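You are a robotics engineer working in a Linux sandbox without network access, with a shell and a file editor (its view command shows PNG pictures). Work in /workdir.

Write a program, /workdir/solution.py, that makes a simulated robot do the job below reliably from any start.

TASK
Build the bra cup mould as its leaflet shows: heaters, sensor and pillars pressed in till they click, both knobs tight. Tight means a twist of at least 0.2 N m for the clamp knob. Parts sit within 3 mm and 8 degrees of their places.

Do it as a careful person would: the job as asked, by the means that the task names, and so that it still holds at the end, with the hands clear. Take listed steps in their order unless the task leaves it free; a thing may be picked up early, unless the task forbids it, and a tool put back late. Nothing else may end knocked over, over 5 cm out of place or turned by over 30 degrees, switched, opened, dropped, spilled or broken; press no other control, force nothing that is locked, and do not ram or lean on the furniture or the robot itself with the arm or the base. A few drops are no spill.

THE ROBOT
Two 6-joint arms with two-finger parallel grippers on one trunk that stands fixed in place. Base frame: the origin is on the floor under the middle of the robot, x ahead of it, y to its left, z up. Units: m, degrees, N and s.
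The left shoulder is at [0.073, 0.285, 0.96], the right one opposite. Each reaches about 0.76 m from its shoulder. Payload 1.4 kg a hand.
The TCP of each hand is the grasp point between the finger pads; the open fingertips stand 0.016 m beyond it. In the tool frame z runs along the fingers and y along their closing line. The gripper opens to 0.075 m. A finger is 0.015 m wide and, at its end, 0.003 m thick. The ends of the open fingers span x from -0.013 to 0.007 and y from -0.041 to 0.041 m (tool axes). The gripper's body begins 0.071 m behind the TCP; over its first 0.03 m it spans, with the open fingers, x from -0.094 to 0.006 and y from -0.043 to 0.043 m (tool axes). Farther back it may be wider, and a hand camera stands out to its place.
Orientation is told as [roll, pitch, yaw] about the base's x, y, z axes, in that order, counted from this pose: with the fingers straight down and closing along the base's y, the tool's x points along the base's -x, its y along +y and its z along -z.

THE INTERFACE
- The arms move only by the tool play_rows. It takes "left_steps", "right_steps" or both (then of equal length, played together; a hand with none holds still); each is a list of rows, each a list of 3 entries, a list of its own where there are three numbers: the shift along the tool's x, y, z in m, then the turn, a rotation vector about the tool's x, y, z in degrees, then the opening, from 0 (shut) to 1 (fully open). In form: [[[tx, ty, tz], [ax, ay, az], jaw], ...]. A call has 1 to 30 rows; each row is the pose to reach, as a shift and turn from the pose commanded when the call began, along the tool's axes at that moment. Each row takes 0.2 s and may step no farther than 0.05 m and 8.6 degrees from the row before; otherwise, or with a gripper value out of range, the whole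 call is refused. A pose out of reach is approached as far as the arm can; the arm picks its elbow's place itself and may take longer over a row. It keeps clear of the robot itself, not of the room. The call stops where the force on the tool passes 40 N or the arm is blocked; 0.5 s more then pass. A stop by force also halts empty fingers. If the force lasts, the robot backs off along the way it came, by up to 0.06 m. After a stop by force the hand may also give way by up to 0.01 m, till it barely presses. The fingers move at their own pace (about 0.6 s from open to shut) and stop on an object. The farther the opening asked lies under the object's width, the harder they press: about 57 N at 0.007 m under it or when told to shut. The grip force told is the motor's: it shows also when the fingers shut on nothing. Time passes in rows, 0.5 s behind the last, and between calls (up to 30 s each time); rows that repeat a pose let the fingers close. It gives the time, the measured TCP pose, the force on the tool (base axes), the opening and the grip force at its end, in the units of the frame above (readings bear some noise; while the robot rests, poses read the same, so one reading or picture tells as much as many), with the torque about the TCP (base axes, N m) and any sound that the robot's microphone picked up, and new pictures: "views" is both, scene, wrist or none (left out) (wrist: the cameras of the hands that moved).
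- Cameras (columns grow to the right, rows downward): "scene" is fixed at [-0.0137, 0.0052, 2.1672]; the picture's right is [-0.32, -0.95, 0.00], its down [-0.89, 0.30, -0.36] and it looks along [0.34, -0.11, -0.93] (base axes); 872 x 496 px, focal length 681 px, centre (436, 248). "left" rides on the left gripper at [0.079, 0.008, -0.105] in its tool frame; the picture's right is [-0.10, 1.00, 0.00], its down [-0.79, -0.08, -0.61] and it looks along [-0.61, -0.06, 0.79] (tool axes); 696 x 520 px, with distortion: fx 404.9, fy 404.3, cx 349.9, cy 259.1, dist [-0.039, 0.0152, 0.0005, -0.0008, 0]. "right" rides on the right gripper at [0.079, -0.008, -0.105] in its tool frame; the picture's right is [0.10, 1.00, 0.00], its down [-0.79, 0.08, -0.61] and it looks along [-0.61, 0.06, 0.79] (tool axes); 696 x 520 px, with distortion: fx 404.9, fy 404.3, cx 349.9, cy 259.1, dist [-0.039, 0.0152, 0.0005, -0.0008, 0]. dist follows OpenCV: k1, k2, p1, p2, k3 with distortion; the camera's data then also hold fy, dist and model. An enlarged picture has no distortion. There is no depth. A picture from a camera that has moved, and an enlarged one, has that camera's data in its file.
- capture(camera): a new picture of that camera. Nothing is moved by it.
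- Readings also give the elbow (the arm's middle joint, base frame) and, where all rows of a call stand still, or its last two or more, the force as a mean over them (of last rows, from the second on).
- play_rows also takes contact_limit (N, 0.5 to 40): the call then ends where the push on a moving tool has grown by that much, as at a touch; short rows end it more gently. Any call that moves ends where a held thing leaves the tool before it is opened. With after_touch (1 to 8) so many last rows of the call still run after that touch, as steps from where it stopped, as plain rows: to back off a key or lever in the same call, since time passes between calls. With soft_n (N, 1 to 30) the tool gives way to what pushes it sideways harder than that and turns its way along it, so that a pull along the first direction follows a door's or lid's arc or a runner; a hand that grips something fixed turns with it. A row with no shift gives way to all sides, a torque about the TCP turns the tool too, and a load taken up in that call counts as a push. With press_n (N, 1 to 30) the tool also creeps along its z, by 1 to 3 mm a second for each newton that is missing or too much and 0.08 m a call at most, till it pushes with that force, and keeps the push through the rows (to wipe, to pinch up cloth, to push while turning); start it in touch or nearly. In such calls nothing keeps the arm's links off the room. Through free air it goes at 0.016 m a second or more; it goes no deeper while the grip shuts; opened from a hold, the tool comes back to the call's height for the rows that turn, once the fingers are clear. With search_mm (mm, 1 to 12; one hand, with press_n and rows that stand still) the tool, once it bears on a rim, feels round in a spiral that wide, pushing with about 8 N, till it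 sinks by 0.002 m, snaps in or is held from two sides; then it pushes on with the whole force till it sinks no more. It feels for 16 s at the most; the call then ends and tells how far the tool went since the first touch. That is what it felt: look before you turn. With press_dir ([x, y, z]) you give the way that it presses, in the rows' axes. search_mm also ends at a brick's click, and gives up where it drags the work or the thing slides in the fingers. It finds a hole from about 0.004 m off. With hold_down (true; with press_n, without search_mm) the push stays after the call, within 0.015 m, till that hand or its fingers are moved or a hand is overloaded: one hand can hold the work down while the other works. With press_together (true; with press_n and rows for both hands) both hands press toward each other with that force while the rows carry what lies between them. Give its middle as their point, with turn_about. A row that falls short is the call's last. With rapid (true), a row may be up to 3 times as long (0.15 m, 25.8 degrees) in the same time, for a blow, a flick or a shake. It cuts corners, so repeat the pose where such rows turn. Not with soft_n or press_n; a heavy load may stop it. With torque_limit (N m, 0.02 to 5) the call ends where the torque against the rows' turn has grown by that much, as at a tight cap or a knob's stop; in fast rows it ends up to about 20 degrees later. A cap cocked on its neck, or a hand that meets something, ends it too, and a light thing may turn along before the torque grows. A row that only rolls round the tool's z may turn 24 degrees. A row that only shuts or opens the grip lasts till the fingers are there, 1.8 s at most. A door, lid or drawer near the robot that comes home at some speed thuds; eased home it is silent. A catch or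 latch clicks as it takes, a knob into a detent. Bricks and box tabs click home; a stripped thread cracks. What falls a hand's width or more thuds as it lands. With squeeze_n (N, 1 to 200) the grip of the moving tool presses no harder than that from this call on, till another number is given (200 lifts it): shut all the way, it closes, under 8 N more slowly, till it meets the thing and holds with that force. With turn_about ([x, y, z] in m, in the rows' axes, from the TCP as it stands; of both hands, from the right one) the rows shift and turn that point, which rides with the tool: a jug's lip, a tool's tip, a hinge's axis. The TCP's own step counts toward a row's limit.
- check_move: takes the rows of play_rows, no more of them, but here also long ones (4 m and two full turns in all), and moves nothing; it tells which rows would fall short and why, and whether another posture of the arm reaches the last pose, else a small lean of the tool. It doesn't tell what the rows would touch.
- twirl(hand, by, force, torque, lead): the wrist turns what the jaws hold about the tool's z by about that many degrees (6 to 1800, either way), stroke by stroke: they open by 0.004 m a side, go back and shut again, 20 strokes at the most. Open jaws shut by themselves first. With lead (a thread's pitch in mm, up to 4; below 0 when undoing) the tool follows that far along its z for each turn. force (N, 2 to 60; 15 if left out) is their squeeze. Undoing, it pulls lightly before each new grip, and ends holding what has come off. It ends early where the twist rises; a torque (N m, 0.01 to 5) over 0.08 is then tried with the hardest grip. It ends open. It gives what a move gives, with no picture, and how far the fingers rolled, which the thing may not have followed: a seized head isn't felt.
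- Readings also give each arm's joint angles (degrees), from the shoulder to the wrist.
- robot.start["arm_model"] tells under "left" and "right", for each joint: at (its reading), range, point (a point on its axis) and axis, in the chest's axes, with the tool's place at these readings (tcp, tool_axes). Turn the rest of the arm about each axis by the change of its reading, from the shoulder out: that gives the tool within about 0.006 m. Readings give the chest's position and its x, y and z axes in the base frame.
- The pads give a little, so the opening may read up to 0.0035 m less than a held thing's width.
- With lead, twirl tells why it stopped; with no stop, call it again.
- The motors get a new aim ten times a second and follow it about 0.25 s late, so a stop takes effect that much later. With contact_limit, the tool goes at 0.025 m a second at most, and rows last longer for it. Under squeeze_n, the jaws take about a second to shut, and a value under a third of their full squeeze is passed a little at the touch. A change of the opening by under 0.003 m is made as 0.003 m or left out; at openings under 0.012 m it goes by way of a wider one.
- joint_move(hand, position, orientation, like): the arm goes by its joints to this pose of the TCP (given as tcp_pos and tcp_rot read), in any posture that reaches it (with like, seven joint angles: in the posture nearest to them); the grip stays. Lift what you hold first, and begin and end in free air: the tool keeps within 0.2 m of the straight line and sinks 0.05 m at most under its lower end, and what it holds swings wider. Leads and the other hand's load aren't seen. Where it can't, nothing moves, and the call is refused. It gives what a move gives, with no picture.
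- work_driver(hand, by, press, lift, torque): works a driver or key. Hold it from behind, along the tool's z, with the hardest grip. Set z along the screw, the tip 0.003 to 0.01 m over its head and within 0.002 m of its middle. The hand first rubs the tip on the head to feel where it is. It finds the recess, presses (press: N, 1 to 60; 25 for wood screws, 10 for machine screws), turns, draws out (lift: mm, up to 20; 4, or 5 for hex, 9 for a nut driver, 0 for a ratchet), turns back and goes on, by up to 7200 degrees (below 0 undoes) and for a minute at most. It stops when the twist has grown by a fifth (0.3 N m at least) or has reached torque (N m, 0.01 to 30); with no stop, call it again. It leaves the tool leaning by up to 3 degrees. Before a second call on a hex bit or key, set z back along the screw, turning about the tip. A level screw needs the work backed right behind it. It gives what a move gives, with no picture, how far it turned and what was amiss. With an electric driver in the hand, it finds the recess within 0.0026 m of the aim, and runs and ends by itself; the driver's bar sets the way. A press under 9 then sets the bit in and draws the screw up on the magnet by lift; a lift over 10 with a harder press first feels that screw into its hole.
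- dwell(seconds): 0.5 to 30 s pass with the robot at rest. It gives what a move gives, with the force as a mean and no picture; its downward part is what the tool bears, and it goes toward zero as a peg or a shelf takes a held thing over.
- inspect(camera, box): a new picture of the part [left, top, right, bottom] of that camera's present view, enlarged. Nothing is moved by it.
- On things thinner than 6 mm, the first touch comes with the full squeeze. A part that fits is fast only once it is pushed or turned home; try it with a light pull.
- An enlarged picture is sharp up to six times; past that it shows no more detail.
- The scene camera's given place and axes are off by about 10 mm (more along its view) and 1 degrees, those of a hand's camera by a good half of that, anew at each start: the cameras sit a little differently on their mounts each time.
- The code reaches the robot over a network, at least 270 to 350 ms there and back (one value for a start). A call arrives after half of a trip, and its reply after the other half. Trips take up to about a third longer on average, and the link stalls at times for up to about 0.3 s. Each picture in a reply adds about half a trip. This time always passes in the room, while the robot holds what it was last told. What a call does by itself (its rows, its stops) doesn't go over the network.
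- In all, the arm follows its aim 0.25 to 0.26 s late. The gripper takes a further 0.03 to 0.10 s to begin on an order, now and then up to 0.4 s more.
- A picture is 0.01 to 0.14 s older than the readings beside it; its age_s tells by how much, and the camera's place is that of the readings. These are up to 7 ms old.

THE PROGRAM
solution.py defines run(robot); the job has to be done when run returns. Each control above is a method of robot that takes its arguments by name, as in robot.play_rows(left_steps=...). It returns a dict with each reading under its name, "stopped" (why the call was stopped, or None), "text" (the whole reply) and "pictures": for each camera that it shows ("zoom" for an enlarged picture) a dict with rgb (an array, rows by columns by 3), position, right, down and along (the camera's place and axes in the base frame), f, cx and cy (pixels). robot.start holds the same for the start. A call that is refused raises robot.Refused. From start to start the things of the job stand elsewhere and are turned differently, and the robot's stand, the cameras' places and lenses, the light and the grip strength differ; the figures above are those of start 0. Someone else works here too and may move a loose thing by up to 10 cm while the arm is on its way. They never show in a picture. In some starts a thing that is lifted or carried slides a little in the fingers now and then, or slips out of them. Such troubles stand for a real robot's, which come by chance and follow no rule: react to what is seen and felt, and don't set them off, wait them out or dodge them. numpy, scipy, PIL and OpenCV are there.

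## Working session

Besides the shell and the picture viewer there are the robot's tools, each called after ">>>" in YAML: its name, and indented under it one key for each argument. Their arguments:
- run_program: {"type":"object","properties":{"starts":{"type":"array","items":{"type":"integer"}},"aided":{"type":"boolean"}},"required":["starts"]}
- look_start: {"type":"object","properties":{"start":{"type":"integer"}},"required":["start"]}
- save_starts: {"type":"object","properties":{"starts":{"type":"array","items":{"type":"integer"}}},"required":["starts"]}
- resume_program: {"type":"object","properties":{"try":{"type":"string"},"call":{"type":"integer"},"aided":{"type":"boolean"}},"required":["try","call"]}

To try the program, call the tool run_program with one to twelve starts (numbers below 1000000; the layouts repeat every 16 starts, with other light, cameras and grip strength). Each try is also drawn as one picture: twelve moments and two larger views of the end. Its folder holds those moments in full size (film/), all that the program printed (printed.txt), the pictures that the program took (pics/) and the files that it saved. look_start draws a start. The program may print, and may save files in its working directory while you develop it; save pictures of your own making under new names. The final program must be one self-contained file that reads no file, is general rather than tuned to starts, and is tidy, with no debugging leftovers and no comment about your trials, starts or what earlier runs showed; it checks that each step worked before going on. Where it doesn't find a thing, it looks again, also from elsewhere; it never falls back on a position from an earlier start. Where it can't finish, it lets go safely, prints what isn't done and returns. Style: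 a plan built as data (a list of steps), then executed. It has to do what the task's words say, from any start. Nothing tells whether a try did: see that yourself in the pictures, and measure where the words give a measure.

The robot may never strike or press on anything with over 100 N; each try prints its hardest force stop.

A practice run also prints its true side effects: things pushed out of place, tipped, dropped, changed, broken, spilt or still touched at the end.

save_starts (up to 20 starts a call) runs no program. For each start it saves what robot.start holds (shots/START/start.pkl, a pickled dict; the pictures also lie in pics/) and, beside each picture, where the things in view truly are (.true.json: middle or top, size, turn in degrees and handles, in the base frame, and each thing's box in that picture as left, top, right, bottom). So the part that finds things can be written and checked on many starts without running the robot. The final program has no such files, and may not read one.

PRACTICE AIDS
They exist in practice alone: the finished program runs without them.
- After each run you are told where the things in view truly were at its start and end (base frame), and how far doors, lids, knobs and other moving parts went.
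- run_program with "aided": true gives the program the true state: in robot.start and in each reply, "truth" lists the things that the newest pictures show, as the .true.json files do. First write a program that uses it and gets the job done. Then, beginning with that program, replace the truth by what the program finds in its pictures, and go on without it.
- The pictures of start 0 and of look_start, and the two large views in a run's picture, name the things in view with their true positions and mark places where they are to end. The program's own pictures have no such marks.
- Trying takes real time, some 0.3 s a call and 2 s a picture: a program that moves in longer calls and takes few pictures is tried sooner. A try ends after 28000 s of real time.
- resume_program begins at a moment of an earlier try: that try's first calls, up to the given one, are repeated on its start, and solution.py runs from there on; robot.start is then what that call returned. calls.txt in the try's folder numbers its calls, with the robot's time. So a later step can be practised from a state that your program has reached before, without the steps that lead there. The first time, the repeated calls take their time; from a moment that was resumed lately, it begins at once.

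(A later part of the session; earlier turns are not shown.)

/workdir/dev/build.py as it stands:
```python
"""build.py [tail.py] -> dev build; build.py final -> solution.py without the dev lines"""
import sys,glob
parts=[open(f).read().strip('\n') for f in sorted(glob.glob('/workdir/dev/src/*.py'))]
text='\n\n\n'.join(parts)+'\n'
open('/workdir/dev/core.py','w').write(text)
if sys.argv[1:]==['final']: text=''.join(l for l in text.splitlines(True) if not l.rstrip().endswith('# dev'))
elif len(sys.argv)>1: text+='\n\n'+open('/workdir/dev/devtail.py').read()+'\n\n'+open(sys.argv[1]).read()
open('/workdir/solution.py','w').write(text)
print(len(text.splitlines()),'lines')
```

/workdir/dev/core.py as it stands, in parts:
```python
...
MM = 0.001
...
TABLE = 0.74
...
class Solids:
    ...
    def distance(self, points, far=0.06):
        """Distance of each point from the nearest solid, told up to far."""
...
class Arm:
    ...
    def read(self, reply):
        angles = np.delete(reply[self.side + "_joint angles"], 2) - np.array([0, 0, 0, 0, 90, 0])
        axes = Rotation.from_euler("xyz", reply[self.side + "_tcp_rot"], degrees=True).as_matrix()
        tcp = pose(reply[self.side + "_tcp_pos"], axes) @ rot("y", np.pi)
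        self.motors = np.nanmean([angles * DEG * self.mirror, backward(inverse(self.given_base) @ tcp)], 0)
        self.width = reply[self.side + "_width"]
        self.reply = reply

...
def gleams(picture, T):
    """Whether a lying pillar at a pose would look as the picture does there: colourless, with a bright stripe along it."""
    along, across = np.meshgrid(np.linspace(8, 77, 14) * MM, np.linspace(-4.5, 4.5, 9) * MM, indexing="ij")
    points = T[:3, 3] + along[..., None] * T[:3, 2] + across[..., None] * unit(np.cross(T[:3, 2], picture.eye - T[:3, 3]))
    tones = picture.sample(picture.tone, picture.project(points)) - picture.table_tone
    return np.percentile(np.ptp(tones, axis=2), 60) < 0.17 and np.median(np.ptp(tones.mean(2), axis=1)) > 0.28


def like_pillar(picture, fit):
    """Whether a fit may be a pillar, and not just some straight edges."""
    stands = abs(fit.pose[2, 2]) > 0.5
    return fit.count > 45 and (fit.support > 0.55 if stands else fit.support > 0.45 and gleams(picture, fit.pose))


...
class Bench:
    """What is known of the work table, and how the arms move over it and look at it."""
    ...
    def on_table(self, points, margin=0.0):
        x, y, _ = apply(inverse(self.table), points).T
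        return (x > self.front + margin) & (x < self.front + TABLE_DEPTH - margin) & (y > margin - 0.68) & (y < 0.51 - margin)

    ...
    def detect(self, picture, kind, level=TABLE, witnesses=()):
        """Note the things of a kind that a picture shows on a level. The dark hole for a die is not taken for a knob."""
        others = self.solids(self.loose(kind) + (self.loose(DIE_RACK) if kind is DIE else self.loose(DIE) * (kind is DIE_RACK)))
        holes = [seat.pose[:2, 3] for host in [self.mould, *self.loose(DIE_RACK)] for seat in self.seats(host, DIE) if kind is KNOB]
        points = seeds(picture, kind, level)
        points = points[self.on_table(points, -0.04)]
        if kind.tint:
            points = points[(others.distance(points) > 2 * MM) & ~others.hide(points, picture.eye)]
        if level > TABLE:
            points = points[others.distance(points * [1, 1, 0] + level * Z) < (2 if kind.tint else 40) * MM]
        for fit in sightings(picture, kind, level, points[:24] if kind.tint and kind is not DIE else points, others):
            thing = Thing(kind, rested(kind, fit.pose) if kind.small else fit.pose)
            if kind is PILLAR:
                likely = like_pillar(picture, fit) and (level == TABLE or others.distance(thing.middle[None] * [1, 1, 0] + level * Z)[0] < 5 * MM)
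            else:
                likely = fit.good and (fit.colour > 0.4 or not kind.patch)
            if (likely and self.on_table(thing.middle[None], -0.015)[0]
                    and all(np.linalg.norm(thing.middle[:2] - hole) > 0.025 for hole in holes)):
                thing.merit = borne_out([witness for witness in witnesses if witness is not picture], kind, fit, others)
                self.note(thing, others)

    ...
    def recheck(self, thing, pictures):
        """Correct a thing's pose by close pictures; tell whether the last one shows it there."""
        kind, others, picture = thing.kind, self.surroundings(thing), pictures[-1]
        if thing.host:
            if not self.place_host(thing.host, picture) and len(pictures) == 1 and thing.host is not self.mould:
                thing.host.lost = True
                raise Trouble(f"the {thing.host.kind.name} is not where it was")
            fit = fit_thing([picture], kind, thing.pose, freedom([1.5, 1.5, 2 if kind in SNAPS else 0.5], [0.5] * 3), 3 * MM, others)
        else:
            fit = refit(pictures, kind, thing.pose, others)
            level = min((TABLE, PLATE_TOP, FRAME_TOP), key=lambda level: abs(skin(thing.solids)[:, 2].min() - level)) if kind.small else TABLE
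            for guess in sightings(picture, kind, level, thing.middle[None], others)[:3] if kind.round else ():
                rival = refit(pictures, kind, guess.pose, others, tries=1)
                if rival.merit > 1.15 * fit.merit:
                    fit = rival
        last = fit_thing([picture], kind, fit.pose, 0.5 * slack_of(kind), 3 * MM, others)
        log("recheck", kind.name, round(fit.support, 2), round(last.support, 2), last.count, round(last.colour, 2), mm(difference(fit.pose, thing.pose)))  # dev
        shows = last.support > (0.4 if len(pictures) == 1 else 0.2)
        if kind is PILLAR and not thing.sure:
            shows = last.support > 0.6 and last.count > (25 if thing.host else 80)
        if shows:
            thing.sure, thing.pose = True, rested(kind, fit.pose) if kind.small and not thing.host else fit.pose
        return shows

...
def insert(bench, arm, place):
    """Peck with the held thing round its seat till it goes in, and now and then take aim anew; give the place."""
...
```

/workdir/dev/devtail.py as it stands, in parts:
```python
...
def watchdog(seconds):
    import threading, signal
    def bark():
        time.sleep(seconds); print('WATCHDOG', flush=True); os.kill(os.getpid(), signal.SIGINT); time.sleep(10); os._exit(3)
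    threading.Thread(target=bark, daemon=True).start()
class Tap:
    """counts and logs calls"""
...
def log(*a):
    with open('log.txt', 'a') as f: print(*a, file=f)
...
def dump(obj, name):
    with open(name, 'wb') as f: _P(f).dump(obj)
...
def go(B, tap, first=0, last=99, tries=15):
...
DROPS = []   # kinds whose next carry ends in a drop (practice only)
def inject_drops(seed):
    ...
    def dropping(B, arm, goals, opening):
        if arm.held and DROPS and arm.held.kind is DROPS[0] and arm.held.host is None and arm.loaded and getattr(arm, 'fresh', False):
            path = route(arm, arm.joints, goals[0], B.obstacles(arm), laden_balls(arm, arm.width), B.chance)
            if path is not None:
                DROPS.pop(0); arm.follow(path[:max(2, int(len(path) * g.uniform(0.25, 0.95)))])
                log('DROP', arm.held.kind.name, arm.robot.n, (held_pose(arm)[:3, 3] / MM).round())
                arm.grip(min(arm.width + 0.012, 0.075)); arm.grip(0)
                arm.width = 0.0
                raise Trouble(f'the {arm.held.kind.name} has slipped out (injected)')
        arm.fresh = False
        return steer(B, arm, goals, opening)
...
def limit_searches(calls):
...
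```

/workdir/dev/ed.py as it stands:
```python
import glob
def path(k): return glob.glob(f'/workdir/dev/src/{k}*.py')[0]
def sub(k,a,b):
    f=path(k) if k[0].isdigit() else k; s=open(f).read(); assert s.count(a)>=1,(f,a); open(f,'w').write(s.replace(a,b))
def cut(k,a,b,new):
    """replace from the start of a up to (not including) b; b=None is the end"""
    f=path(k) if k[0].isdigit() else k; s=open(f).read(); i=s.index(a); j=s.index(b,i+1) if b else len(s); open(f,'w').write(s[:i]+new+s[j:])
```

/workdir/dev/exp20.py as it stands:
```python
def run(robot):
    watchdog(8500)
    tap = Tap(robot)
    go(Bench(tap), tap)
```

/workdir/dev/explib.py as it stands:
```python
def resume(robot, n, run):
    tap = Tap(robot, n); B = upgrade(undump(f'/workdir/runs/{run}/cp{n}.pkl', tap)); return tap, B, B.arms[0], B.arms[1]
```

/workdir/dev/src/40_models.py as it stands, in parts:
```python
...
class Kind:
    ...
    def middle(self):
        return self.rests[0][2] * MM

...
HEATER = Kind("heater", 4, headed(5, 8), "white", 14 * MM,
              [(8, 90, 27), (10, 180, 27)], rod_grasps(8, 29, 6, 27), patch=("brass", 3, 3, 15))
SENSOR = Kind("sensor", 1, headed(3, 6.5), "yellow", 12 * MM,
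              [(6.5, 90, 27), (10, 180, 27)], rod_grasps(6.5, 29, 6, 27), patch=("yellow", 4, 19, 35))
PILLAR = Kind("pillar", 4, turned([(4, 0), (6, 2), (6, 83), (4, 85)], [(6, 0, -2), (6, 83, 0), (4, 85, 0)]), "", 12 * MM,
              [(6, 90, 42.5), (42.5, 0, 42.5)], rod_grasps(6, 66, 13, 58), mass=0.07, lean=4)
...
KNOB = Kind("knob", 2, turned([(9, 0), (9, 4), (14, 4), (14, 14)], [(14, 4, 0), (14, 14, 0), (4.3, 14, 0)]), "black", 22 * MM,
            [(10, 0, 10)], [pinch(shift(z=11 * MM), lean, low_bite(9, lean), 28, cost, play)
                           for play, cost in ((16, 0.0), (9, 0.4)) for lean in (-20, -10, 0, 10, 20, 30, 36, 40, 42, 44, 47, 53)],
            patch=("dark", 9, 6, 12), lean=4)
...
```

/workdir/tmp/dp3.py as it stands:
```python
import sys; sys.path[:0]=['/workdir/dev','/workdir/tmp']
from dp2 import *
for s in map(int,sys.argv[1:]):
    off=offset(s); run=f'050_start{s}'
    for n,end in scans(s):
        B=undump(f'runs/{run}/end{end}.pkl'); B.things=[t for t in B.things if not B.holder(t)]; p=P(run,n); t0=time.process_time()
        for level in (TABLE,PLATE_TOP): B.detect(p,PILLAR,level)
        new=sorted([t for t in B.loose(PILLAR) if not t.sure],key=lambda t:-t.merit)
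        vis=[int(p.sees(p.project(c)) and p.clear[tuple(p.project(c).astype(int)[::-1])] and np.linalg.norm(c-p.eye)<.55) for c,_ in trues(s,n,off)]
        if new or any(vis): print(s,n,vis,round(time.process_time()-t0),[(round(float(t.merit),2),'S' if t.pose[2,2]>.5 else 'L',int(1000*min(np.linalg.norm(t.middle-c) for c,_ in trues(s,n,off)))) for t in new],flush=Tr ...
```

View /workdir/tmp/m.png

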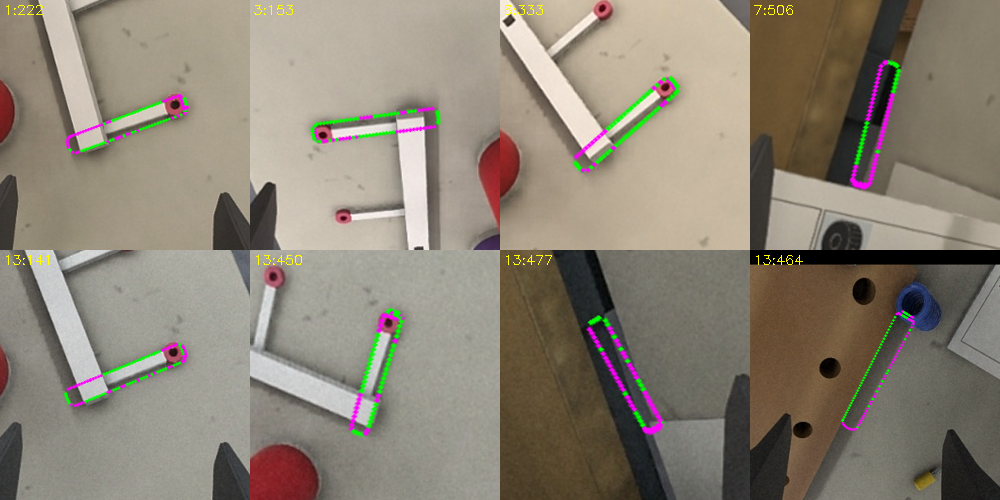

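```bash
cd /workdir; cat > tmp/e2.py <<'EOF'
import sys; sys.path.insert(0,'dev')
from ed import *
sub('45','''    return np.percentile(np.ptp(tones, axis=2), 60) < 0.17 and np.median(np.ptp(tones.mean(2), axis=1)) > 0.28''',
'''    brightest, darkest = np.median(tones.mean(2).max(1)), np.median(tones.mean(2).min(1))
    return np.percentile(np.ptp(tones, axis=2), 60) < 0.17 and brightest > max(-0.26, darkest + 0.2)''')
sub('60','''            if kind is PILLAR:
                likely = like_pillar(picture, fit) and (level == TABLE or others.distance(thing.middle[None] * [1, 1, 0] + level * Z)[0] < 5 * MM)
            else:
                likely = fit.good and (fit.colour > 0.4 or not kind.patch)
            if (likely and self.on_table(thing.middle[None], -0.015)[0]
                    and all(np.linalg.norm(thing.middle[:2] - hole) > 0.025 for hole in holes)):''',
'''            middle = thing.middle[None] * [1, 1, 0] + level * Z
            if kind is PILLAR:
                likely = like_pillar(picture, fit) and (self.on_table(middle, 0.025) if level == TABLE else others.distance(middle) < 5 * MM)[0]
            else:
                likely = fit.good and (fit.colour > 0.4 or not kind.patch) and self.on_table(middle, -0.015)[0]
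            if likely and all(np.linalg.norm(thing.middle[:2] - hole) > 0.025 for hole in holes):''')
sub('60','''            shows = last.support > 0.6 and last.count > (25 if thing.host else 80)''','''            shows = last.good if thing.host else like_pillar(picture, last)''')
EOF
python3 tmp/e2.py; python3 dev/build.py dev/exp20.py
cat runs/049_*/log.txt | grep '^recheck pillar' | awk '{print $4,$5}' | python3 -c "
import sys,numpy as np
a=np.loadtxt(sys.stdin); print(len(a)); print(np.percentile(a[:,0],[2,10,25,50,75])); print(np.percentile(a[:,1],[2,10,25,50,75]))"
(timeout 570 python3 tmp/dp3.py 1 3 6 > tmp/o1.txt 2>&1 &  timeout 570 python3 tmp/dp3.py 7 13 > tmp/o2.txt 2>&1; wait); cat tmp/o1.txt tmp/o2.txt | grep -v '\[\]$' | cut -c1-110
```

```text
2875 lines
336
[0.11 0.26 0.34 0.44 0.7 ]
[ 31.7  36.5  74.5  99.  111. ]
1 133 [1] 4 [(1.72, 'L', 2), (0.55, 'L', 209)]
1 202 [0, 1] 4 [(0.93, 'S', 154), (0.74, 'L', 4)]
1 210 [0, 1] 5 [(1.23, 'L', 2)]
1 232 [1, 0] 5 [(0.61, 'L', 61)]
1 250 [0, 0] 5 [(0.57, 'L', 152)]
1 257 [1, 0] 4 [(0.8, 'L', 58)]
1 393 [0, 0, 1] 7 [(1.66, 'S', 1), (1.04, 'S', 125)]
1 397 [0, 1, 1] 7 [(1.18, 'S', 1), (1.17, 'L', 2)]
1 412 [0, 1, 1] 7 [(0.8, 'L', 3)]
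1 418 [1, 0, 0] 4 [(0.73, 'L', 54)]
1 428 [0, 0, 0] 4 [(0.63, 'L', 301)]
1 432 [1, 0, 0] 4 [(0.71, 'L', 58)]
1 445 [0, 1, 0] 4 [(0.73, 'L', 1)]
1 460 [0, 0, 0] 5 [(0.83, 'L', 296)]
3 134 [1] 6 [(1.37, 'S', 2)]
3 197 [0, 1] 6 [(0.92, 'L', 7)]
3 332 [0, 0] 5 [(0.88, 'L', 86), (0.67, 'L', 126)]
3 346 [0, 1] 6 [(0.58, 'L', 176)]
3 375 [0, 0] 4 [(0.94, 'L', 6)]
6 119 [1] 7 [(0.85, 'L', 70)]
6 162 [1, 1] 6 [(1.7, 'S', 0)]
7 153 [1] 6 [(0.95, 'L', 2)]
7 155 [1] 6 [(1.43, 'L', 5)]
7 159 [1] 5 [(0.56, 'L', 33)]
7 210 [0, 1] 4 [(0.92, 'L', 2)]
7 445 [0, 1, 1] 6 [(0.84, 'L', 3)]
7 477 [1, 1, 0] 4 [(1.1, 'L', 1), (0.84, 'L', 24)]
7 498 [1, 1, 1] 5 [(0.97, 'S', 136)]
7 513 [1, 1, 1] 3 [(0.69, 'L', 14)]
13 125 [1] 5 [(0.87, 'L', 1)]
13 152 [1] 4 [(1.19, 'L', 14)]
13 159 [1] 6 [(1.65, 'L', 1), (0.64, 'L', 137)]
13 241 [1, 1] 6 [(0.62, 'L', 3)]
13 251 [0, 1] 5 [(1.17, 'S', 5)]
13 263 [1, 1] 4 [(1.06, 'S', 1), (0.89, 'L', 2)]
13 280 [0, 0] 7 [(0.98, 'L', 222)]
13 431 [1, 1, 1, 0] 5 [(0.97, 'L', 7), (0.72, 'L', 60)]
13 440 [1, 1, 1, 0] 5 [(1.74, 'L', 20)]
13 467 [0, 0, 0, 0] 5 [(0.61, 'L', 416)]
13 479 [1, 1, 1, 1] 5 [(1.4, 'L', 5)]
```

```bash
cd /workdir; cat > tmp/rp.py <<'EOF'
import glob,sys,numpy as np
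for pat in sys.argv[1:]:
    first=[];second=[]
    for f in sorted(glob.glob(f'runs/{pat}_*/log.txt')):
        L=[l for l in open(f) if not l.startswith('   #')]; k=0
        for i,l in enumerate(L):
            if l.startswith(('plan','STEP','TROUBLE','seize')): k=0 if not l.startswith('plan') else k
            if l.startswith('recheck pillar') and L[i-1].startswith('host'):
                w=l.split(); (second if k else first).append((float(w[3]),int(w[4]))); k+=1
    for name,a in (('first',first),('second',second)):
        a=np.array(a); print(pat,name,len(a),np.percentile(a[:,0],[0,5,10,25,50,75]),np.percentile(a[:,1],[0,10,50]))
EOF
python3 tmp/rp.py 048 049 050
```

```text
048 first 39 [0.52  0.608 0.63  0.665 0.75  0.81 ] [33. 36. 99.]
048 second 39 [0.55  0.586 0.59  0.63  0.7   0.805] [35.  36.8 98. ]
049 first 59 [0.24  0.336 0.416 0.62  0.72  0.81 ] [32. 33. 95.]
049 second 189 [0.    0.136 0.208 0.33  0.43  0.7  ] [ 5.  40.4 99. ]
050 first 29 [0.23  0.322 0.356 0.44  0.66  0.75 ] [34.  57.6 99. ]
050 second 98 [0.08   0.207  0.287  0.3725 0.48   0.73  ] [ 13.   45.8 101. ]
```

```bash
cd /workdir; for d in runs/049_* runs/050_*; do echo -n "$d: "; grep -v '^   #' $d/log.txt | grep -A1 '^host' | grep '^recheck pillar' | awk '{printf "%s/%s ", $4,$5}' | cut -c1-200; echo; done
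```

```text
runs/049_start19: 0.76/37 0.61/101 0.72/33 0.65/99 0.71/45 0.74/102 0.72/37 0.76/35 

runs/049_start22: 0.76/97 0.76/99 0.76/38 0.72/101 0.88/33 0.82/97 0.65/32 0.67/99 

runs/049_start23: 0.82/33 0.71/32 0.65/99 0.69/100 0.84/38 0.66/95 0.7/51 0.78/97 

runs/049_start24: 0.47/100 0.7/98 0.83/37 0.78/35 0.48/97 0.56/103 0.81/33 0.91/35 0.8/97 0.71/102 

runs/049_start25: 0.61/100 0.67/95 0.58/100 0.72/102 0.58/99 0.61/100 0.75/98 0.51/102 0.73/97 0.73/102 0.66/102 0.7/97 

runs/049_start26: 0.7/59 0.64/101 0.67/101 0.74/100 0.62/100 0.76/100 0.94/36 0.73/97 

runs/049_start30: 0.68/99 0.69/102 0.61/96 0.71/96 0.7/100 0.77/98 0.7/99 0.68/102 

runs/049_start31: 0.8/91 0.64/101 0.73/33 0.87/33 0.92/84 0.82/98 0.83/57 0.81/96 

runs/049_start32: 0.69/95 0.72/100 0.84/36 0.86/35 0.74/100 0.71/100 0.7/104 0.79/100 0.29/33 0.81/37 0.7/33 0.52/111 0.36/117 0.3/119 0.22/109 0.01/110 0.43/89 0.47/70 0.28/99 0.38/88 0.05/116 0.42/113 0.29/89 0.8/7 0

runs/049_start34: 0.65/103 0.7/94 0.57/99 0.72/96 0.77/97 0.71/93 0.74/102 0.73/93 

runs/049_start37: 0.83/33 0.75/35 0.62/102 0.74/102 0.76/99 0.8/100 0.85/35 0.79/35 

runs/049_start61: 0.86/35 0.94/35 0.96/33 0.86/99 0.84/38 0.84/100 0.84/35 0.9/100 

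runs/050_start1: 0.59/99 0.86/101 0.77/109 0.59/99 0.8/102 0.23/99 0.78/97 0.67/99 0.73/99 0.8/101 0.34/109 0.14/28 0.4/43 0.31/100 0.62/13 0.39/80 0.14/111 0.4/126 0.19/78 0.29/126 0.75/100 0.72/100 0.31/82 0.37/109 

runs/050_start13: 0.75/99 0.83/35 0.71/58 0.42/103 0.54/117 0.38/114 0.76/62 0.81/99 0.74/35 0.86/99 0.81/99 0.45/92 0.52/117 0.5/110 0.42/91 0.4/112 0.29/108 0.53/66 0.88/40 0.61/68 0.08/105 0.26/81 0.85/99 0.82/102 0

runs/050_start3: 0.75/98 0.65/100 0.61/34 0.56/99 0.39/103 0.64/88 0.75/95 0.72/100 0.79/97 0.8/99 0.38/109 0.69/105 0.79/102 0.82/98 0.4/122 0.35/113 0.4/119 0.36/96 0.7/83 0.66/113 

runs/050_start6: 0.82/95 0.73/100 0.61/111 0.83/99 0.72/101 0.86/99 0.82/102 0.73/92 0.86/102 0.85/98 0.44/114 0.42/64 0.29/80 0.38/105 0.29/116 0.5/117 0.64/72 0.28/110 0.37/47 

runs/050_start7: 0.71/97 0.74/35 0.49/56 0.34/108 0.24/121 0.66/101 0.43/100 0.7/106 0.76/97 0.63/110 0.8/99 0.87/96 0.36/34 0.53/112 0.43/121 0.39/107 0.47/41 0.48/110 0.39/103 0.4/116 0.41/85 
```

```bash
cd /workdir
cat dev/src/00_head.py dev/src/30_arm.py dev/src/85_knobs.py
```

```text
"""Builds the bra cup mould of the leaflet with two soft arms.

The world frame is the robot's base frame, levelled on the mould's plate. All lengths are in
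metres and all angles in radians. Poses are 4 x 4 matrices, or stacks of them.
"""
import contextlib
import itertools
from dataclasses import dataclass, field, replace
from functools import cached_property, lru_cache

import cv2
import numpy as np
from scipy.optimize import least_squares
from scipy.spatial import cKDTree
from scipy.spatial.transform import Rotation

MM = 0.001
DEG = np.pi / 180
TABLE = 0.74
X, Y, Z = np.eye(3)


class Trouble(Exception):
    """A step did not work as meant."""
# ------------------------------------------------------------------ the arms

SHOULDER, UPPER_ARM, FOREARM, WRIST, HAND_LENGTH, HAND_OFFSET = 0.02, 0.264, 0.2522, 0.074, 0.1663, 0.044
ELBOW_BEND = 13.76 * DEG
JOINT_RANGE = np.array([[-146, -86.8, 4, -86.8, -86.8, -116.8], [171, 116.8, 174, 86.8, 86.8, 116.8]]) * DEG
STIFFNESS = np.array([80.0, 80.0, 80.0, 10.0, 10.0, 10.0])
FRICTION = np.array([0.24, 0.85, 0.6, 0.4, 0.46, 0.42]) * DEG
AIM_NOISE = 0.35 * DEG
GEAR_GIVE = np.array([0.05, 0.07, 0.03, 0.4, 0.2, 0.0]) * DEG
GEAR_PLAY = np.array([0.2, 0.0, 0.0, 0.08, 0.07, 0.07]) * DEG
PLAY_TORQUE = np.array([0.2, 0.2, 0.2, 0.04, 0.04, 0.04])
LINK_MASSES = np.array([1.24, 0.85, 0.46, 0.35, 0.55])
# How far off may be: the base's place and turn, the joint zeros, the camera's place and turn.
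ERROR_SIZES = np.repeat([20 * MM, 1.5 * DEG, 3 * DEG, 3 * DEG, 7 * MM, 0.4 * DEG], 3)
FULL_OPENING = 0.075
FOLDED = np.array([0, -40, 100, 76, 0, 0]) * DEG


def link_frames(q):
    """Frames at the shoulder, the elbow, the two wrist joints and the TCP, in the arm's base."""
    q = np.moveaxis(q, -1, 0)
    shoulder = rot("z", q[0]) @ shift(SHOULDER) @ rot("y", q[1])
    elbow = shoulder @ shift(z=UPPER_ARM) @ rot("y", q[2] - ELBOW_BEND)
    pitch = elbow @ shift(z=FOREARM) @ rot("y", q[3] + ELBOW_BEND)
    yaw = pitch @ shift(z=WRIST) @ rot("x", q[4])
    return shoulder, elbow, pitch, yaw, yaw @ rot("z", q[5]) @ shift(HAND_OFFSET, 0, HAND_LENGTH)


def forward(q):
    return link_frames(q)[-1]


def backward(T):
    """Joint angles for TCP poses in the arm's base; not a number where out of reach."""
    wrist = (T @ shift(-HAND_OFFSET, 0, -HAND_LENGTH))[..., :3, 3]
    heading = np.arctan2(wrist[..., 1], wrist[..., 0])
    turned = rot("z", -heading) @ T
    pitch = np.arctan2(turned[..., 0, 2], turned[..., 2, 2]) % (2 * np.pi)
    yaw = -np.arcsin(np.clip(turned[..., 1, 2], -1, 1))
    rolled = rot("x", -yaw) @ rot("y", -pitch) @ turned
    out = np.hypot(wrist[..., 0], wrist[..., 1]) - SHOULDER - WRIST * np.sin(pitch)
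    up = wrist[..., 2] - WRIST * np.cos(pitch)
    cosine = (out ** 2 + up ** 2 - UPPER_ARM ** 2 - FOREARM ** 2) / (2 * UPPER_ARM * FOREARM)
    bend = np.arccos(np.where(np.abs(cosine) < 1, cosine, np.nan))
    lift = np.arctan2(out, up) - np.arctan2(FOREARM * np.sin(bend), UPPER_ARM + FOREARM * np.cos(bend))
    return np.stack([heading, lift, bend + ELBOW_BEND, pitch - lift - bend - ELBOW_BEND, yaw,
                     np.arctan2(rolled[..., 1, 0], rolled[..., 0, 0])], -1)


def joint_axes(q):
    """A point on each joint's axis, the axes, and the TCP pose."""
    shoulder, elbow, pitch, yaw, tcp = link_frames(q)
    points = np.array([np.zeros(3)] + [T[:3, 3] for T in (shoulder, elbow, pitch, yaw, yaw)])
    return points, np.array([Z, shoulder[:3, 1], elbow[:3, 1], pitch[:3, 1], yaw[:3, 0], yaw[:3, 2]]), tcp


def jacobian(q):
    points, axes, tcp = joint_axes(q)
    return np.c_[np.cross(axes, tcp[:3, 3] - points), axes].T


def holding_torque(q):
    """The torques with which the motors bear the arm's own weight."""
    p, axes, tcp = joint_axes(q)
    centres = np.array([(p[1] + p[2]) / 2, 0.45 * p[2] + 0.55 * p[3], 0.2 * p[3] + 0.8 * p[4], p[4],
                        p[4] + tcp[:3, :3] @ [0.005, 0, 0.085]])
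    arms = np.cross(centres[None] - p[:, None], 9.81 * Z) * LINK_MASSES[:, None]
    return np.triu(np.einsum("jmk,jk->jm", arms, axes), -1).sum(1)


def gear_slip(q, command):
    """How far the links trail what the motors read."""
    torque = STIFFNESS * (command - q) + holding_torque(q)
    return GEAR_GIVE * torque + GEAR_PLAY * np.tanh(torque / PLAY_TORQUE)


class Arm:
    """One arm: its calibrated kinematics, and moves that allow for its friction and softness.

    Joint angles are those of the links; only `motors` and `command` are as the motors read them.
    """

    def __init__(self, robot, side):
        self.robot, self.side = robot, side
        self.sign = 1 if side == "right" else -1
        self.mirror = np.array([self.sign, 1, 1, 1, self.sign, self.sign])
        self.limits = np.sort(JOINT_RANGE * self.mirror, 0)
        self.given_base = shift(0.06, -0.3 * self.sign, 0.96)
        self.errors, self.views = np.zeros(18), []
        self.read(robot.start)
        self.given_mount = inverse(self.given_base @ forward(self.motors)) @ given_place(robot.start["pictures"][side])
        self.command = self.motors.copy()
        self.opening = FULL_OPENING
        self.lags = np.array([-FRICTION, FRICTION])
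        self.rising = np.ones(6, bool)
        self.rest, self.table_tone = FOLDED, np.zeros(3)
        self.held = self.grasp = self.seized = self.origin = None
        self.loaded = self.lost = False
        self.heard = ""

    def read(self, reply):
        angles = np.delete(reply[self.side + "_joint angles"], 2) - np.array([0, 0, 0, 0, 90, 0])
        axes = Rotation.from_euler("xyz", reply[self.side + "_tcp_rot"], degrees=True).as_matrix()
        tcp = pose(reply[self.side + "_tcp_pos"], axes) @ rot("y", np.pi)
        self.motors = np.nanmean([angles * DEG * self.mirror, backward(inverse(self.given_base) @ tcp)], 0)
        self.width = reply[self.side + "_width"]
        self.reply = reply

    def call(self, control, **arguments):
        try:
            self.read(getattr(self.robot, control)(**arguments))
        except self.robot.Refused as refusal:
            raise Trouble(f"the {self.side} arm refused a move: {refusal}") from refusal
        self.heard += str(self.reply.get("heard") or "")
        return self.reply

    @property
    def base(self):
        return moved(self.given_base, self.errors[:6])

    @property
    def joints(self):
        return self.motors + self.errors[6:12] - gear_slip(self.motors, self.command)

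    @property
    def tool(self):
        return self.base @ forward(self.joints)

    @property
    def mount(self):
        return moved(self.given_mount, self.errors[12:])

    def solve(self, T):
        return backward(inverse(self.base) @ T)

    def room(self, q):
        """The least angle left to a joint's limit; below zero where out of reach."""
        motors = q - self.errors[6:12]
        room = np.minimum(motors - self.limits[0], self.limits[1] - motors)
        room[..., 2] = np.minimum(room[..., 2], np.minimum(q[..., 2], motors[..., 2]) - ELBOW_BEND - 12 * DEG)
        return np.nan_to_num(room.min(-1), nan=-1.0)

    def calibrate(self, place):
        """Refit the arm's errors, given where its camera truly is now."""
        self.views.append((self.motors - gear_slip(self.motors, self.command), place))
        joints, places = map(np.array, zip(*self.views))

        def misfit(sizes):
            errors = sizes * ERROR_SIZES
            camera = moved(self.given_base, errors[:6]) @ forward(joints + errors[6:12]) @ moved(self.given_mount, errors[12:])
            off = difference(camera @ shift(z=0.2), places @ shift(z=0.2))
            return np.r_[(off / np.repeat([0.5 * MM, 0.12 * DEG], 3)).ravel(), sizes]

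        self.errors = least_squares(misfit, self.errors / ERROR_SIZES, loss="soft_l1", f_scale=2.0).x * ERROR_SIZES

    def resync(self):
        """Make the commanded pose known again, by an absolute move to where the arm is."""
        T = self.given_base @ forward(self.motors)
        angles = Rotation.from_matrix((T @ rot("y", np.pi))[:3, :3]).as_euler("xyz", degrees=True)
        command = self.motors.copy()
        with contextlib.suppress(Trouble):
            self.call("joint_move", hand=self.side, position=T[:3, 3].tolist(), orientation=angles.tolist())
            self.command, self.lost = command, False

    def send(self, commands, **options):
        """Play motor commands as rows, split where they are too long."""
        steps, last, longest = [], self.command, np.array([0.045, 8 * DEG]) * (3 if options.get("rapid") else 1)
        for command in np.clip(commands, self.limits[0] + 0.3 * DEG, self.limits[1] - 0.3 * DEG):
            command[2] = max(command[2], ELBOW_BEND + 4 * DEG)
            for count in range(1, 80):
                part = np.linspace(last, command, count + 1)
                poses = forward(part)
                twists = difference(poses[1:], poses[:-1])
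                if (np.linalg.norm(twists.reshape(-1, 2, 3), axis=2) < longest).all():
                    break
            steps += list(part[1:])
            last = command
        while steps:
            twists = difference(inverse(forward(self.command)) @ forward(np.array(steps[:30])), np.eye(4))
            rows = [[t[:3].tolist(), (t[3:] / DEG).tolist(), self.opening / FULL_OPENING]
                    for t in itertools.takewhile(lambda t: np.linalg.norm(t[3:]) < 160 * DEG, twists)]
            self.call("play_rows", **{self.side + "_steps": rows}, **options)
            self.command, steps = steps[len(rows) - 1], steps[len(rows):]
            if self.reply["stopped"] or "short by" in self.reply["text"]:
                self.command, self.lost = self.motors.copy(), True
                raise Trouble(f"the {self.side} arm was stopped: {self.reply['stopped'] or 'out of reach'}")

    def burden(self, q):
        """The wrench with which the tool bears what it carries."""
        if not self.loaded:
            return np.zeros(6)
        weight = 9.81 * self.held.kind.mass * Z
        lever = forward(q)[:3, :3] @ (inverse(self.grasp.pose) @ shift(z=self.held.kind.middle))[:3, 3]
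        return np.r_[weight, np.cross(lever, weight)]

    def follow(self, path, wrench=np.zeros(6), learn=True, opening=None, **options):
        """Lead the links along joint angles, pushing with a wrench (or one for each point), once the fingers have an opening.

        Each motor that has to move is told to go farther by the lag that its friction causes. In free
        air the lag is learnt from where the arm comes to rest.
        """
        last, commands = self.joints, []
        if opening is not None:
            self.opening, commands = opening, [self.command]
        idle = np.abs(path - last).max(0) < 0.17 * DEG
        for q, push in zip(path, np.broadcast_to(wrench, (len(path), 6))):
            self.rising = np.where(np.abs(q - last) > 0.15 * DEG, q > last, self.rising)
            last = np.where(np.abs(q - last) > 0.15 * DEG, q, last)
            lag = np.where(idle, self.lags.mean(0), np.where(self.rising, self.lags[1], self.lags[0]))
            strain = jacobian(q).T @ push / STIFFNESS
            lag = lag + strain + jacobian(q).T @ self.burden(q) / STIFFNESS + idle * np.clip(strain / 8, -FRICTION, FRICTION)
            commands.append(q - self.errors[6:12] + gear_slip(q, q + lag) + lag)
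        self.send(np.array(commands), **options)
        if learn:
            miss = np.clip(path[-1] - self.joints, -2 * DEG, 2 * DEG)
            miss = 0.5 * miss - 0.35 * np.clip(miss, -AIM_NOISE, AIM_NOISE)
            self.lags += miss * np.where([~self.rising, self.rising], 1.0, 0.7)
            middle = np.clip(self.lags.mean(0), -4 * DEG, 4 * DEG)
            half = np.clip((self.lags[1] - self.lags[0]) / 2, 0.5 * FRICTION, 1.6 * FRICTION)
            self.lags = np.array([middle - half, middle + half])

    def reach(self, poses):
        path = self.solve(poses)
        if self.room(path).min() < -0.5 * DEG:
            raise Trouble(f"the {self.side} arm does not reach")
        return path

    def line(self, T, step=0.015, **options):
        """Move the tool straight to a pose."""
        twist = difference(T, self.tool)
        count = int(max(np.linalg.norm(twist[:3]) / step, np.linalg.norm(twist[3:]) / (5 * DEG))) + 1
        self.follow(self.reach(between(self.tool, T, count)), **options)

    def push(self, poses, forces, way=-Z, lever=np.zeros(3), **options):
        """Lead the tool through poses where it may touch things, with a force at each; tell whether nothing stopped it.

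        The forces act along a way, and at a lever from the TCP.
        """
        path = self.reach(np.array(poses))
        try:
            self.follow(path, np.outer(np.broadcast_to(forces, len(path)), np.r_[way, np.cross(lever, way)]), learn=False, **options)
        except Trouble:
            return False
        return True

    def relax(self):
        """Stop pushing, and bear no load."""
        self.loaded = False
        calm = self.motors + self.lags.mean(0)
        with contextlib.suppress(Trouble):
            self.send(np.linspace(self.command, calm, 2 + int(np.abs(calm - self.command).max() / (3 * DEG)))[1:])

    def miss(self, T):
        """How far the fingers are from a pose."""
        twist = difference(T, self.tool)
        return np.linalg.norm(twist[:3]) + 0.02 * np.linalg.norm(twist[3:])

    def settle(self, T, tolerance=1.5 * MM, tries=3):
        for _ in range(tries):
            if self.miss(T) < tolerance:
                break
            self.line(T)

    def grip(self, opening, **options):
        self.opening = float(np.clip(opening, 0, FULL_OPENING))
        self.send(np.array([self.command]), **options)
        return self.width

    def look(self):
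        return Picture.of(self.robot.capture(camera=self.side)["pictures"][self.side], self.tool @ self.mount, self.table_tone)

    def zoom(self, corners):
        """An enlarged picture of a part of what the camera sees."""
        data = self.robot.inspect(camera=self.side, box=[float(v) for v in corners])["pictures"]["zoom"]
        given = self.given_base @ forward(self.motors) @ self.given_mount
        return Picture.of(data, self.tool @ self.mount @ inverse(given) @ given_place(data), self.table_tone)
# ------------------------------------------------------------------ turning the knobs

PITCH = 1.25 * MM
NOTCH = 7.5 * DEG  # the turn of one row
TWIST = 0.33  # the twist at which a knob is tight for sure, in N m


def known_gap(bench, T):
    """How far a knob at a pose is over the frame."""
    return (inverse(bench.mould.pose) @ T)[2, 3] - (FRAME_TOP - PLATE_TOP)


def swing(bench, arm, knob, grasp):
    """The tool's poses, seen from a knob, through which a grasp has room to turn it clockwise all the way down."""
    tools = rot("z", -np.arange(0, 4 * np.pi, NOTCH)) @ grasp.pose
    q = arm.solve(raised(knob.pose, -known_gap(bench, knob.pose)) @ tools)
    balls = hand_balls(arm, grasp.opening)
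    free = np.minimum(arm.room(q), arm.room(arm.solve(knob.pose @ tools))) > 4 * DEG
    free[free] = clearance(arm, q[free], bench.obstacles(arm, [knob]), balls[balls[:, 2] < -0.01]) > 3 * MM
    runs = np.split(np.arange(len(q)), np.flatnonzero(np.diff(free)) + 1)
    return tools[max((run for run in runs if free[run[0]]), key=len, default=[])]


def plan_strokes(bench, knob):
    """The arm and grasp that turn a knob best, and the tool's poses of one stroke."""
    options = []
    for arm, grasp in itertools.product(bench.arms, KNOB.grasps):
        tools = swing(bench, arm, knob, grasp)
        tools = tools[max(0, len(tools) - 20) // 2:][:20]
        if len(tools) > 3:
            cost = room_costs(bench, arm, knob, grasp, knob.pose @ tools[None, len(tools) // 2], 0.0)[0]
            options.append((cost + grasp.cost + 50 / len(tools) + bench.chance.uniform(0, 0.3 + 0.3 * bench.setbacks), arm, grasp, tools))
    if not options or not np.isfinite(min(option[0] for option in options)):
        raise Trouble("no hand has room to turn the knob")
    return min(options, key=lambda option: option[0])[1:]


def knob_gap(bench, arm, knob):
    """Look how far a knob still is over the frame."""
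    pictures = [bench.look(arm)]
    bench.place_host(bench.mould, pictures[0])
    pictures += bench.watch(arm, bench.mould, knob.middle)
    twists, others = freedom([0.7, 0.7, 2], [0.1] * 3), bench.solids([knob, bench.mould])
    fit = max((fit_outline(pictures, KNOB.shape, raised(knob.pose, height * MM), twists, 2 * MM, others) for height in (0, -3, 3)),
              key=lambda fit: fit.support)
    known, seen = known_gap(bench, knob.pose), known_gap(bench, fit.pose)
    gap = max(seen, 0.0) if fit.support > 0.45 else known
    log("knob", round(fit.support, 2), len(pictures), round(known / MM, 1), round(seen / MM, 1))  # dev
    knob.pose = raised(knob.pose, gap - known)
    return gap


def tighten(bench, knob):
    """Turn a knob stroke by stroke till it is down and has resisted three strokes; tell whether it did.

    A long stroke ends where the twist rises. The last ones are short and not stopped, so that their twist can be read.
    """
    arm, grasp, tools = plan_strokes(bench, knob)
    at = middle = len(tools) // 2
    arm.grasp, twists, misses = grasp, [], 0
    bench.travel(arm, [arm.reach(knob.pose @ tools[at] @ BACK)], grasp.opening)
    gap = knob_gap(bench, arm, knob)
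    arm.line(knob.pose @ tools[at], 0.008)
    for stroke in range(30 + int(18 * np.pi / NOTCH / len(tools))):
        short = twists or gap < 2.2 * MM
        half = 2 + len(twists) // 4 if twists else 4
        notches = np.clip(middle + np.minimum(np.arange(-half, half + 2), half - 1), 0, len(tools) - 1) if short else np.arange(len(tools))
        back = np.linspace(at, notches[0], abs(at - notches[0]) + 1).round().astype(int)
        arm.follow(arm.reach(knob.pose @ tools[np.r_[back, notches[0]]]), opening=grasp.opening)
        log("back", mm(difference(arm.tool, knob.pose @ tools[notches[0]])))  # dev
        arm.settle(knob.pose @ tools[notches[0]], 5 * MM, 2)
        free = arm.push(knob.pose @ tools[notches], 2, opening=0.0, squeeze_n=200, **{} if short else {"torque_limit": 0.6})
        twist, held = arm.reply[arm.side + "_torque"][2], abs(arm.width - grasp.width) < 7 * MM
        at = angle_between(arm.tool[:3, 1], (knob.pose @ tools)[:, :3, 1]).argmin()
        log("stroke", stroke, arm.side, notches[0], at, notches[-1], free, arm.width, twist, arm.heard, mm(difference(arm.tool, knob.pose @ tools[at])))  # dev
        misses = 0 if held else misses + 1
        if misses > 1:
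            raise Trouble("the fingers have lost the knob")
        if misses:
            continue
        advance = np.clip(gap, 0, max(at - notches[0], 0) * NOTCH / (2 * np.pi) * PITCH)
        knob.pose, gap = raised(knob.pose, -advance), gap - advance
        twists = twists + [twist] if twist > TWIST / 2 or not free else []
        tight = np.sum(np.greater(twists, TWIST)) > 2
        if tight or stroke % 7 == 6:
            gap = knob_gap(bench, arm, knob)
        knob.done = tight and gap < 2.5 * MM
        if knob.done or len(twists) > 8:
            break
    withdraw(bench, arm)
    return knob.done
```

```bash
cd /workdir; python3 - <<'EOF'
s=open('dev/devtail.py').read()
s=s.replace("g.uniform(0.25, 0.95)","g.uniform(0.0, 0.25)")
open('dev/devtail.py','w').write(s)
EOF
cat > dev/exp22.py <<'EOF'
def run(robot):
    watchdog(10500)
    start = int(os.getcwd().split('start')[-1]) if 'start' in os.getcwd() else 0
    inject_drops(start)
    DROPS[:] = {33: [PILLAR], 44: [HEATER, PILLAR], 39: [PILLAR, KNOB], 42: [SENSOR, PILLAR], 56: [PILLAR, KNOB]}.get(start, [])
    limit_searches(150)
    tap = Tap(robot); B = Bench(tap)
    try: go(B, tap)
    except GiveUp: print('gave up search'); dump(B, f'end{tap.n}.pkl')
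EOF
cat dev/x.sh; cat dev/sim.py | head -60; dev/x.sh 22
```

```text
#!/bin/bash
cd /workdir && cat dev/explib.py dev/exp$1.py > tmp/e.py && python3 dev/build.py tmp/e.py && python3 -m py_compile solution.py && echo built
"""offline planning run: things are teleported, but routes and views are planned"""
import sys; sys.path[:0]=['/workdir/dev']
from world import *
import solution as S
OUT=[]
def goto(B,arm,qs,opening):
    for q in qs[:6]:
        if route(arm,arm.joints,q,B.obstacles(arm),laden_balls(arm,opening),B.chance) is not None:
            for _ in range(3): arm.motors=arm.motors+q-arm.joints; arm.command=arm.motors.copy()
            return
    raise Trouble('no free way')
def steer(B,arm,goals,opening): goto(B,arm,goals,opening); arm.opening=arm.width=opening
def to(arm,T): q=arm.reach(T); arm.motors=q.copy(); arm.command=q.copy()
ROUTES=True
def fake_carry(B,leg):
    t,arm=leg.thing,leg.arm; tool=t.pose@leg.spin@leg.grasp.pose
    if ROUTES:
        B.view(arm,t,0.17+t.kind.size,like=arm.reach(tool@BACK)); B.travel(arm,[arm.reach(tool@BACK)],leg.grasp.opening)
        to(arm,raised(tool,sunk_depth(t)+HOVER)); arm.held,arm.grasp,arm.width=t,leg.grasp,leg.grasp.width; arm.opening=0.0
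        try: B.travel(arm,[lookout(B,arm,leg.place)])
        finally: arm.held=None
        to(arm,leg.place.tool(leg.grasp)@BACK); arm.width=arm.opening=leg.grasp.opening
    t.pose,t.host=leg.place.pose,leg.place.host
    if leg.last and t.host is B.mould: t.done=True
    w={None:'t',PLATE:'P' if t.done else 'p',RACK:'r',DIE_RACK:'d'}[t.host and t.host.kind]
    OUT.append(f"{t.kind.name[:2]}{arm.side[0] if leg.grasp.firm else arm.side[0].upper()}>{w}"+(f'({leg.cost:.0f})' if leg.cost>5.5 and leg.last or leg.cost>11 else ''))
    if t.kind is KNOB and t.done: OUT.append(f'[{len(plan_strokes(B,t)[2])}]')
    return leg.last
def fake_drag(B,leg,way):
    r=leg.thing.host; B.set_pose(r,dragged(r.pose,leg.thing.middle,way)); OUT.append(f'DRAG{(way[:2]/MM).round()}')
S.carry=fake_carry; S.drag=fake_drag; Bench.steer=steer; Bench.look=lambda *a:None; S.recover=lambda B:setattr(B,'troubled',False)
def note(B,step,e): OUT.append(f'!![{step.name}: {e}]'); dump(B,f'/workdir/tmp/fail{B.name}.pkl')
S.note_trouble=note; S.print=lambda *a:None
def random_layout(seed):
    g=np.random.default_rng(seed); L=LAY[seed%16]; things=[(k,T) for k,T in L['things'] if not k.small]; B=bench_of(seed,dict(L,things=things))
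    for k in (HEATER,SENSOR,SPRING,KNOB):
        for _ in range(k.count):
            for _ in range(999):
                o=LAY[g.integers(16)]; c=[T for kk,T in o['things'] if kk.small]; p=(L['plate']@inverse(o['plate'])@c[g.integers(len(c))])[:3,3]+g.normal(size=3)*.03
                t=Thing(k,shift(*p[:2],TABLE)@rot('z',g.uniform(0,7))@rest_pose(*k.rests[0]))
                if B.on_table(p[None],.02)[0] and min(np.linalg.norm(t.middle[:2]-a.base[:2,3]) for a in B.arms)<.705 and (B.solids()+box((0,.3),(-.21,.21),(0,.1)).at(L['leaflet'])).distance(skin(t.solids)).min()>.008: break
            B.things.append(t); things.append((k,t.pose))
    return dict(L,things=things)
def play(s):
    OUT.clear(); B=bench_of(s,random_layout(s) if s>=16 else None); B.name=s; t0=time.time(); ok=True
    for step in PLAN[2:]:
        if not S.attempt(B,replace(step,tries=2)): ok=False; break
    o=' '.join(OUT)
    import re
    print(s,rss(),"MB","ok" if ok else "FAIL",len([x for x in OUT if '>' in x]),'legs',f'{time.time()-t0:.0f}s',re.sub(r'\b(pi|di|sp)[rl]>P ','',o+' '),flush=True)
if __name__=='__main__':
    if 'v' in sys.argv: S.log=print
    if 'q' in sys.argv: ROUTES=False
    for s in sys.argv[1:]:
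        if s.isdigit(): play(int(s))
2882 lines
built
```

```bash
cd /workdir
cp -r dev/src dev/src_051; timeout 300 python3 dev/sim.py q 1 12 | cut -c1-250
```

```text
1 177 MB ok 24 legs 31s hel>t(11) hel>P(6) her>t her>P(7) her>t her>P(6) heR>t her>P(6) ser>P pir>p spR>t frl>P knl>P [9] knr>P [20] 
12 281 MB ok 25 legs 49s pir>t(10) DRAG[-45.   0.] heR>t(7) her>t her>P(6) her>t her>P(6) her>t her>P her>t her>P ser>t sel>P(6) frl>P knr>P [19] knr>P [20] 
```

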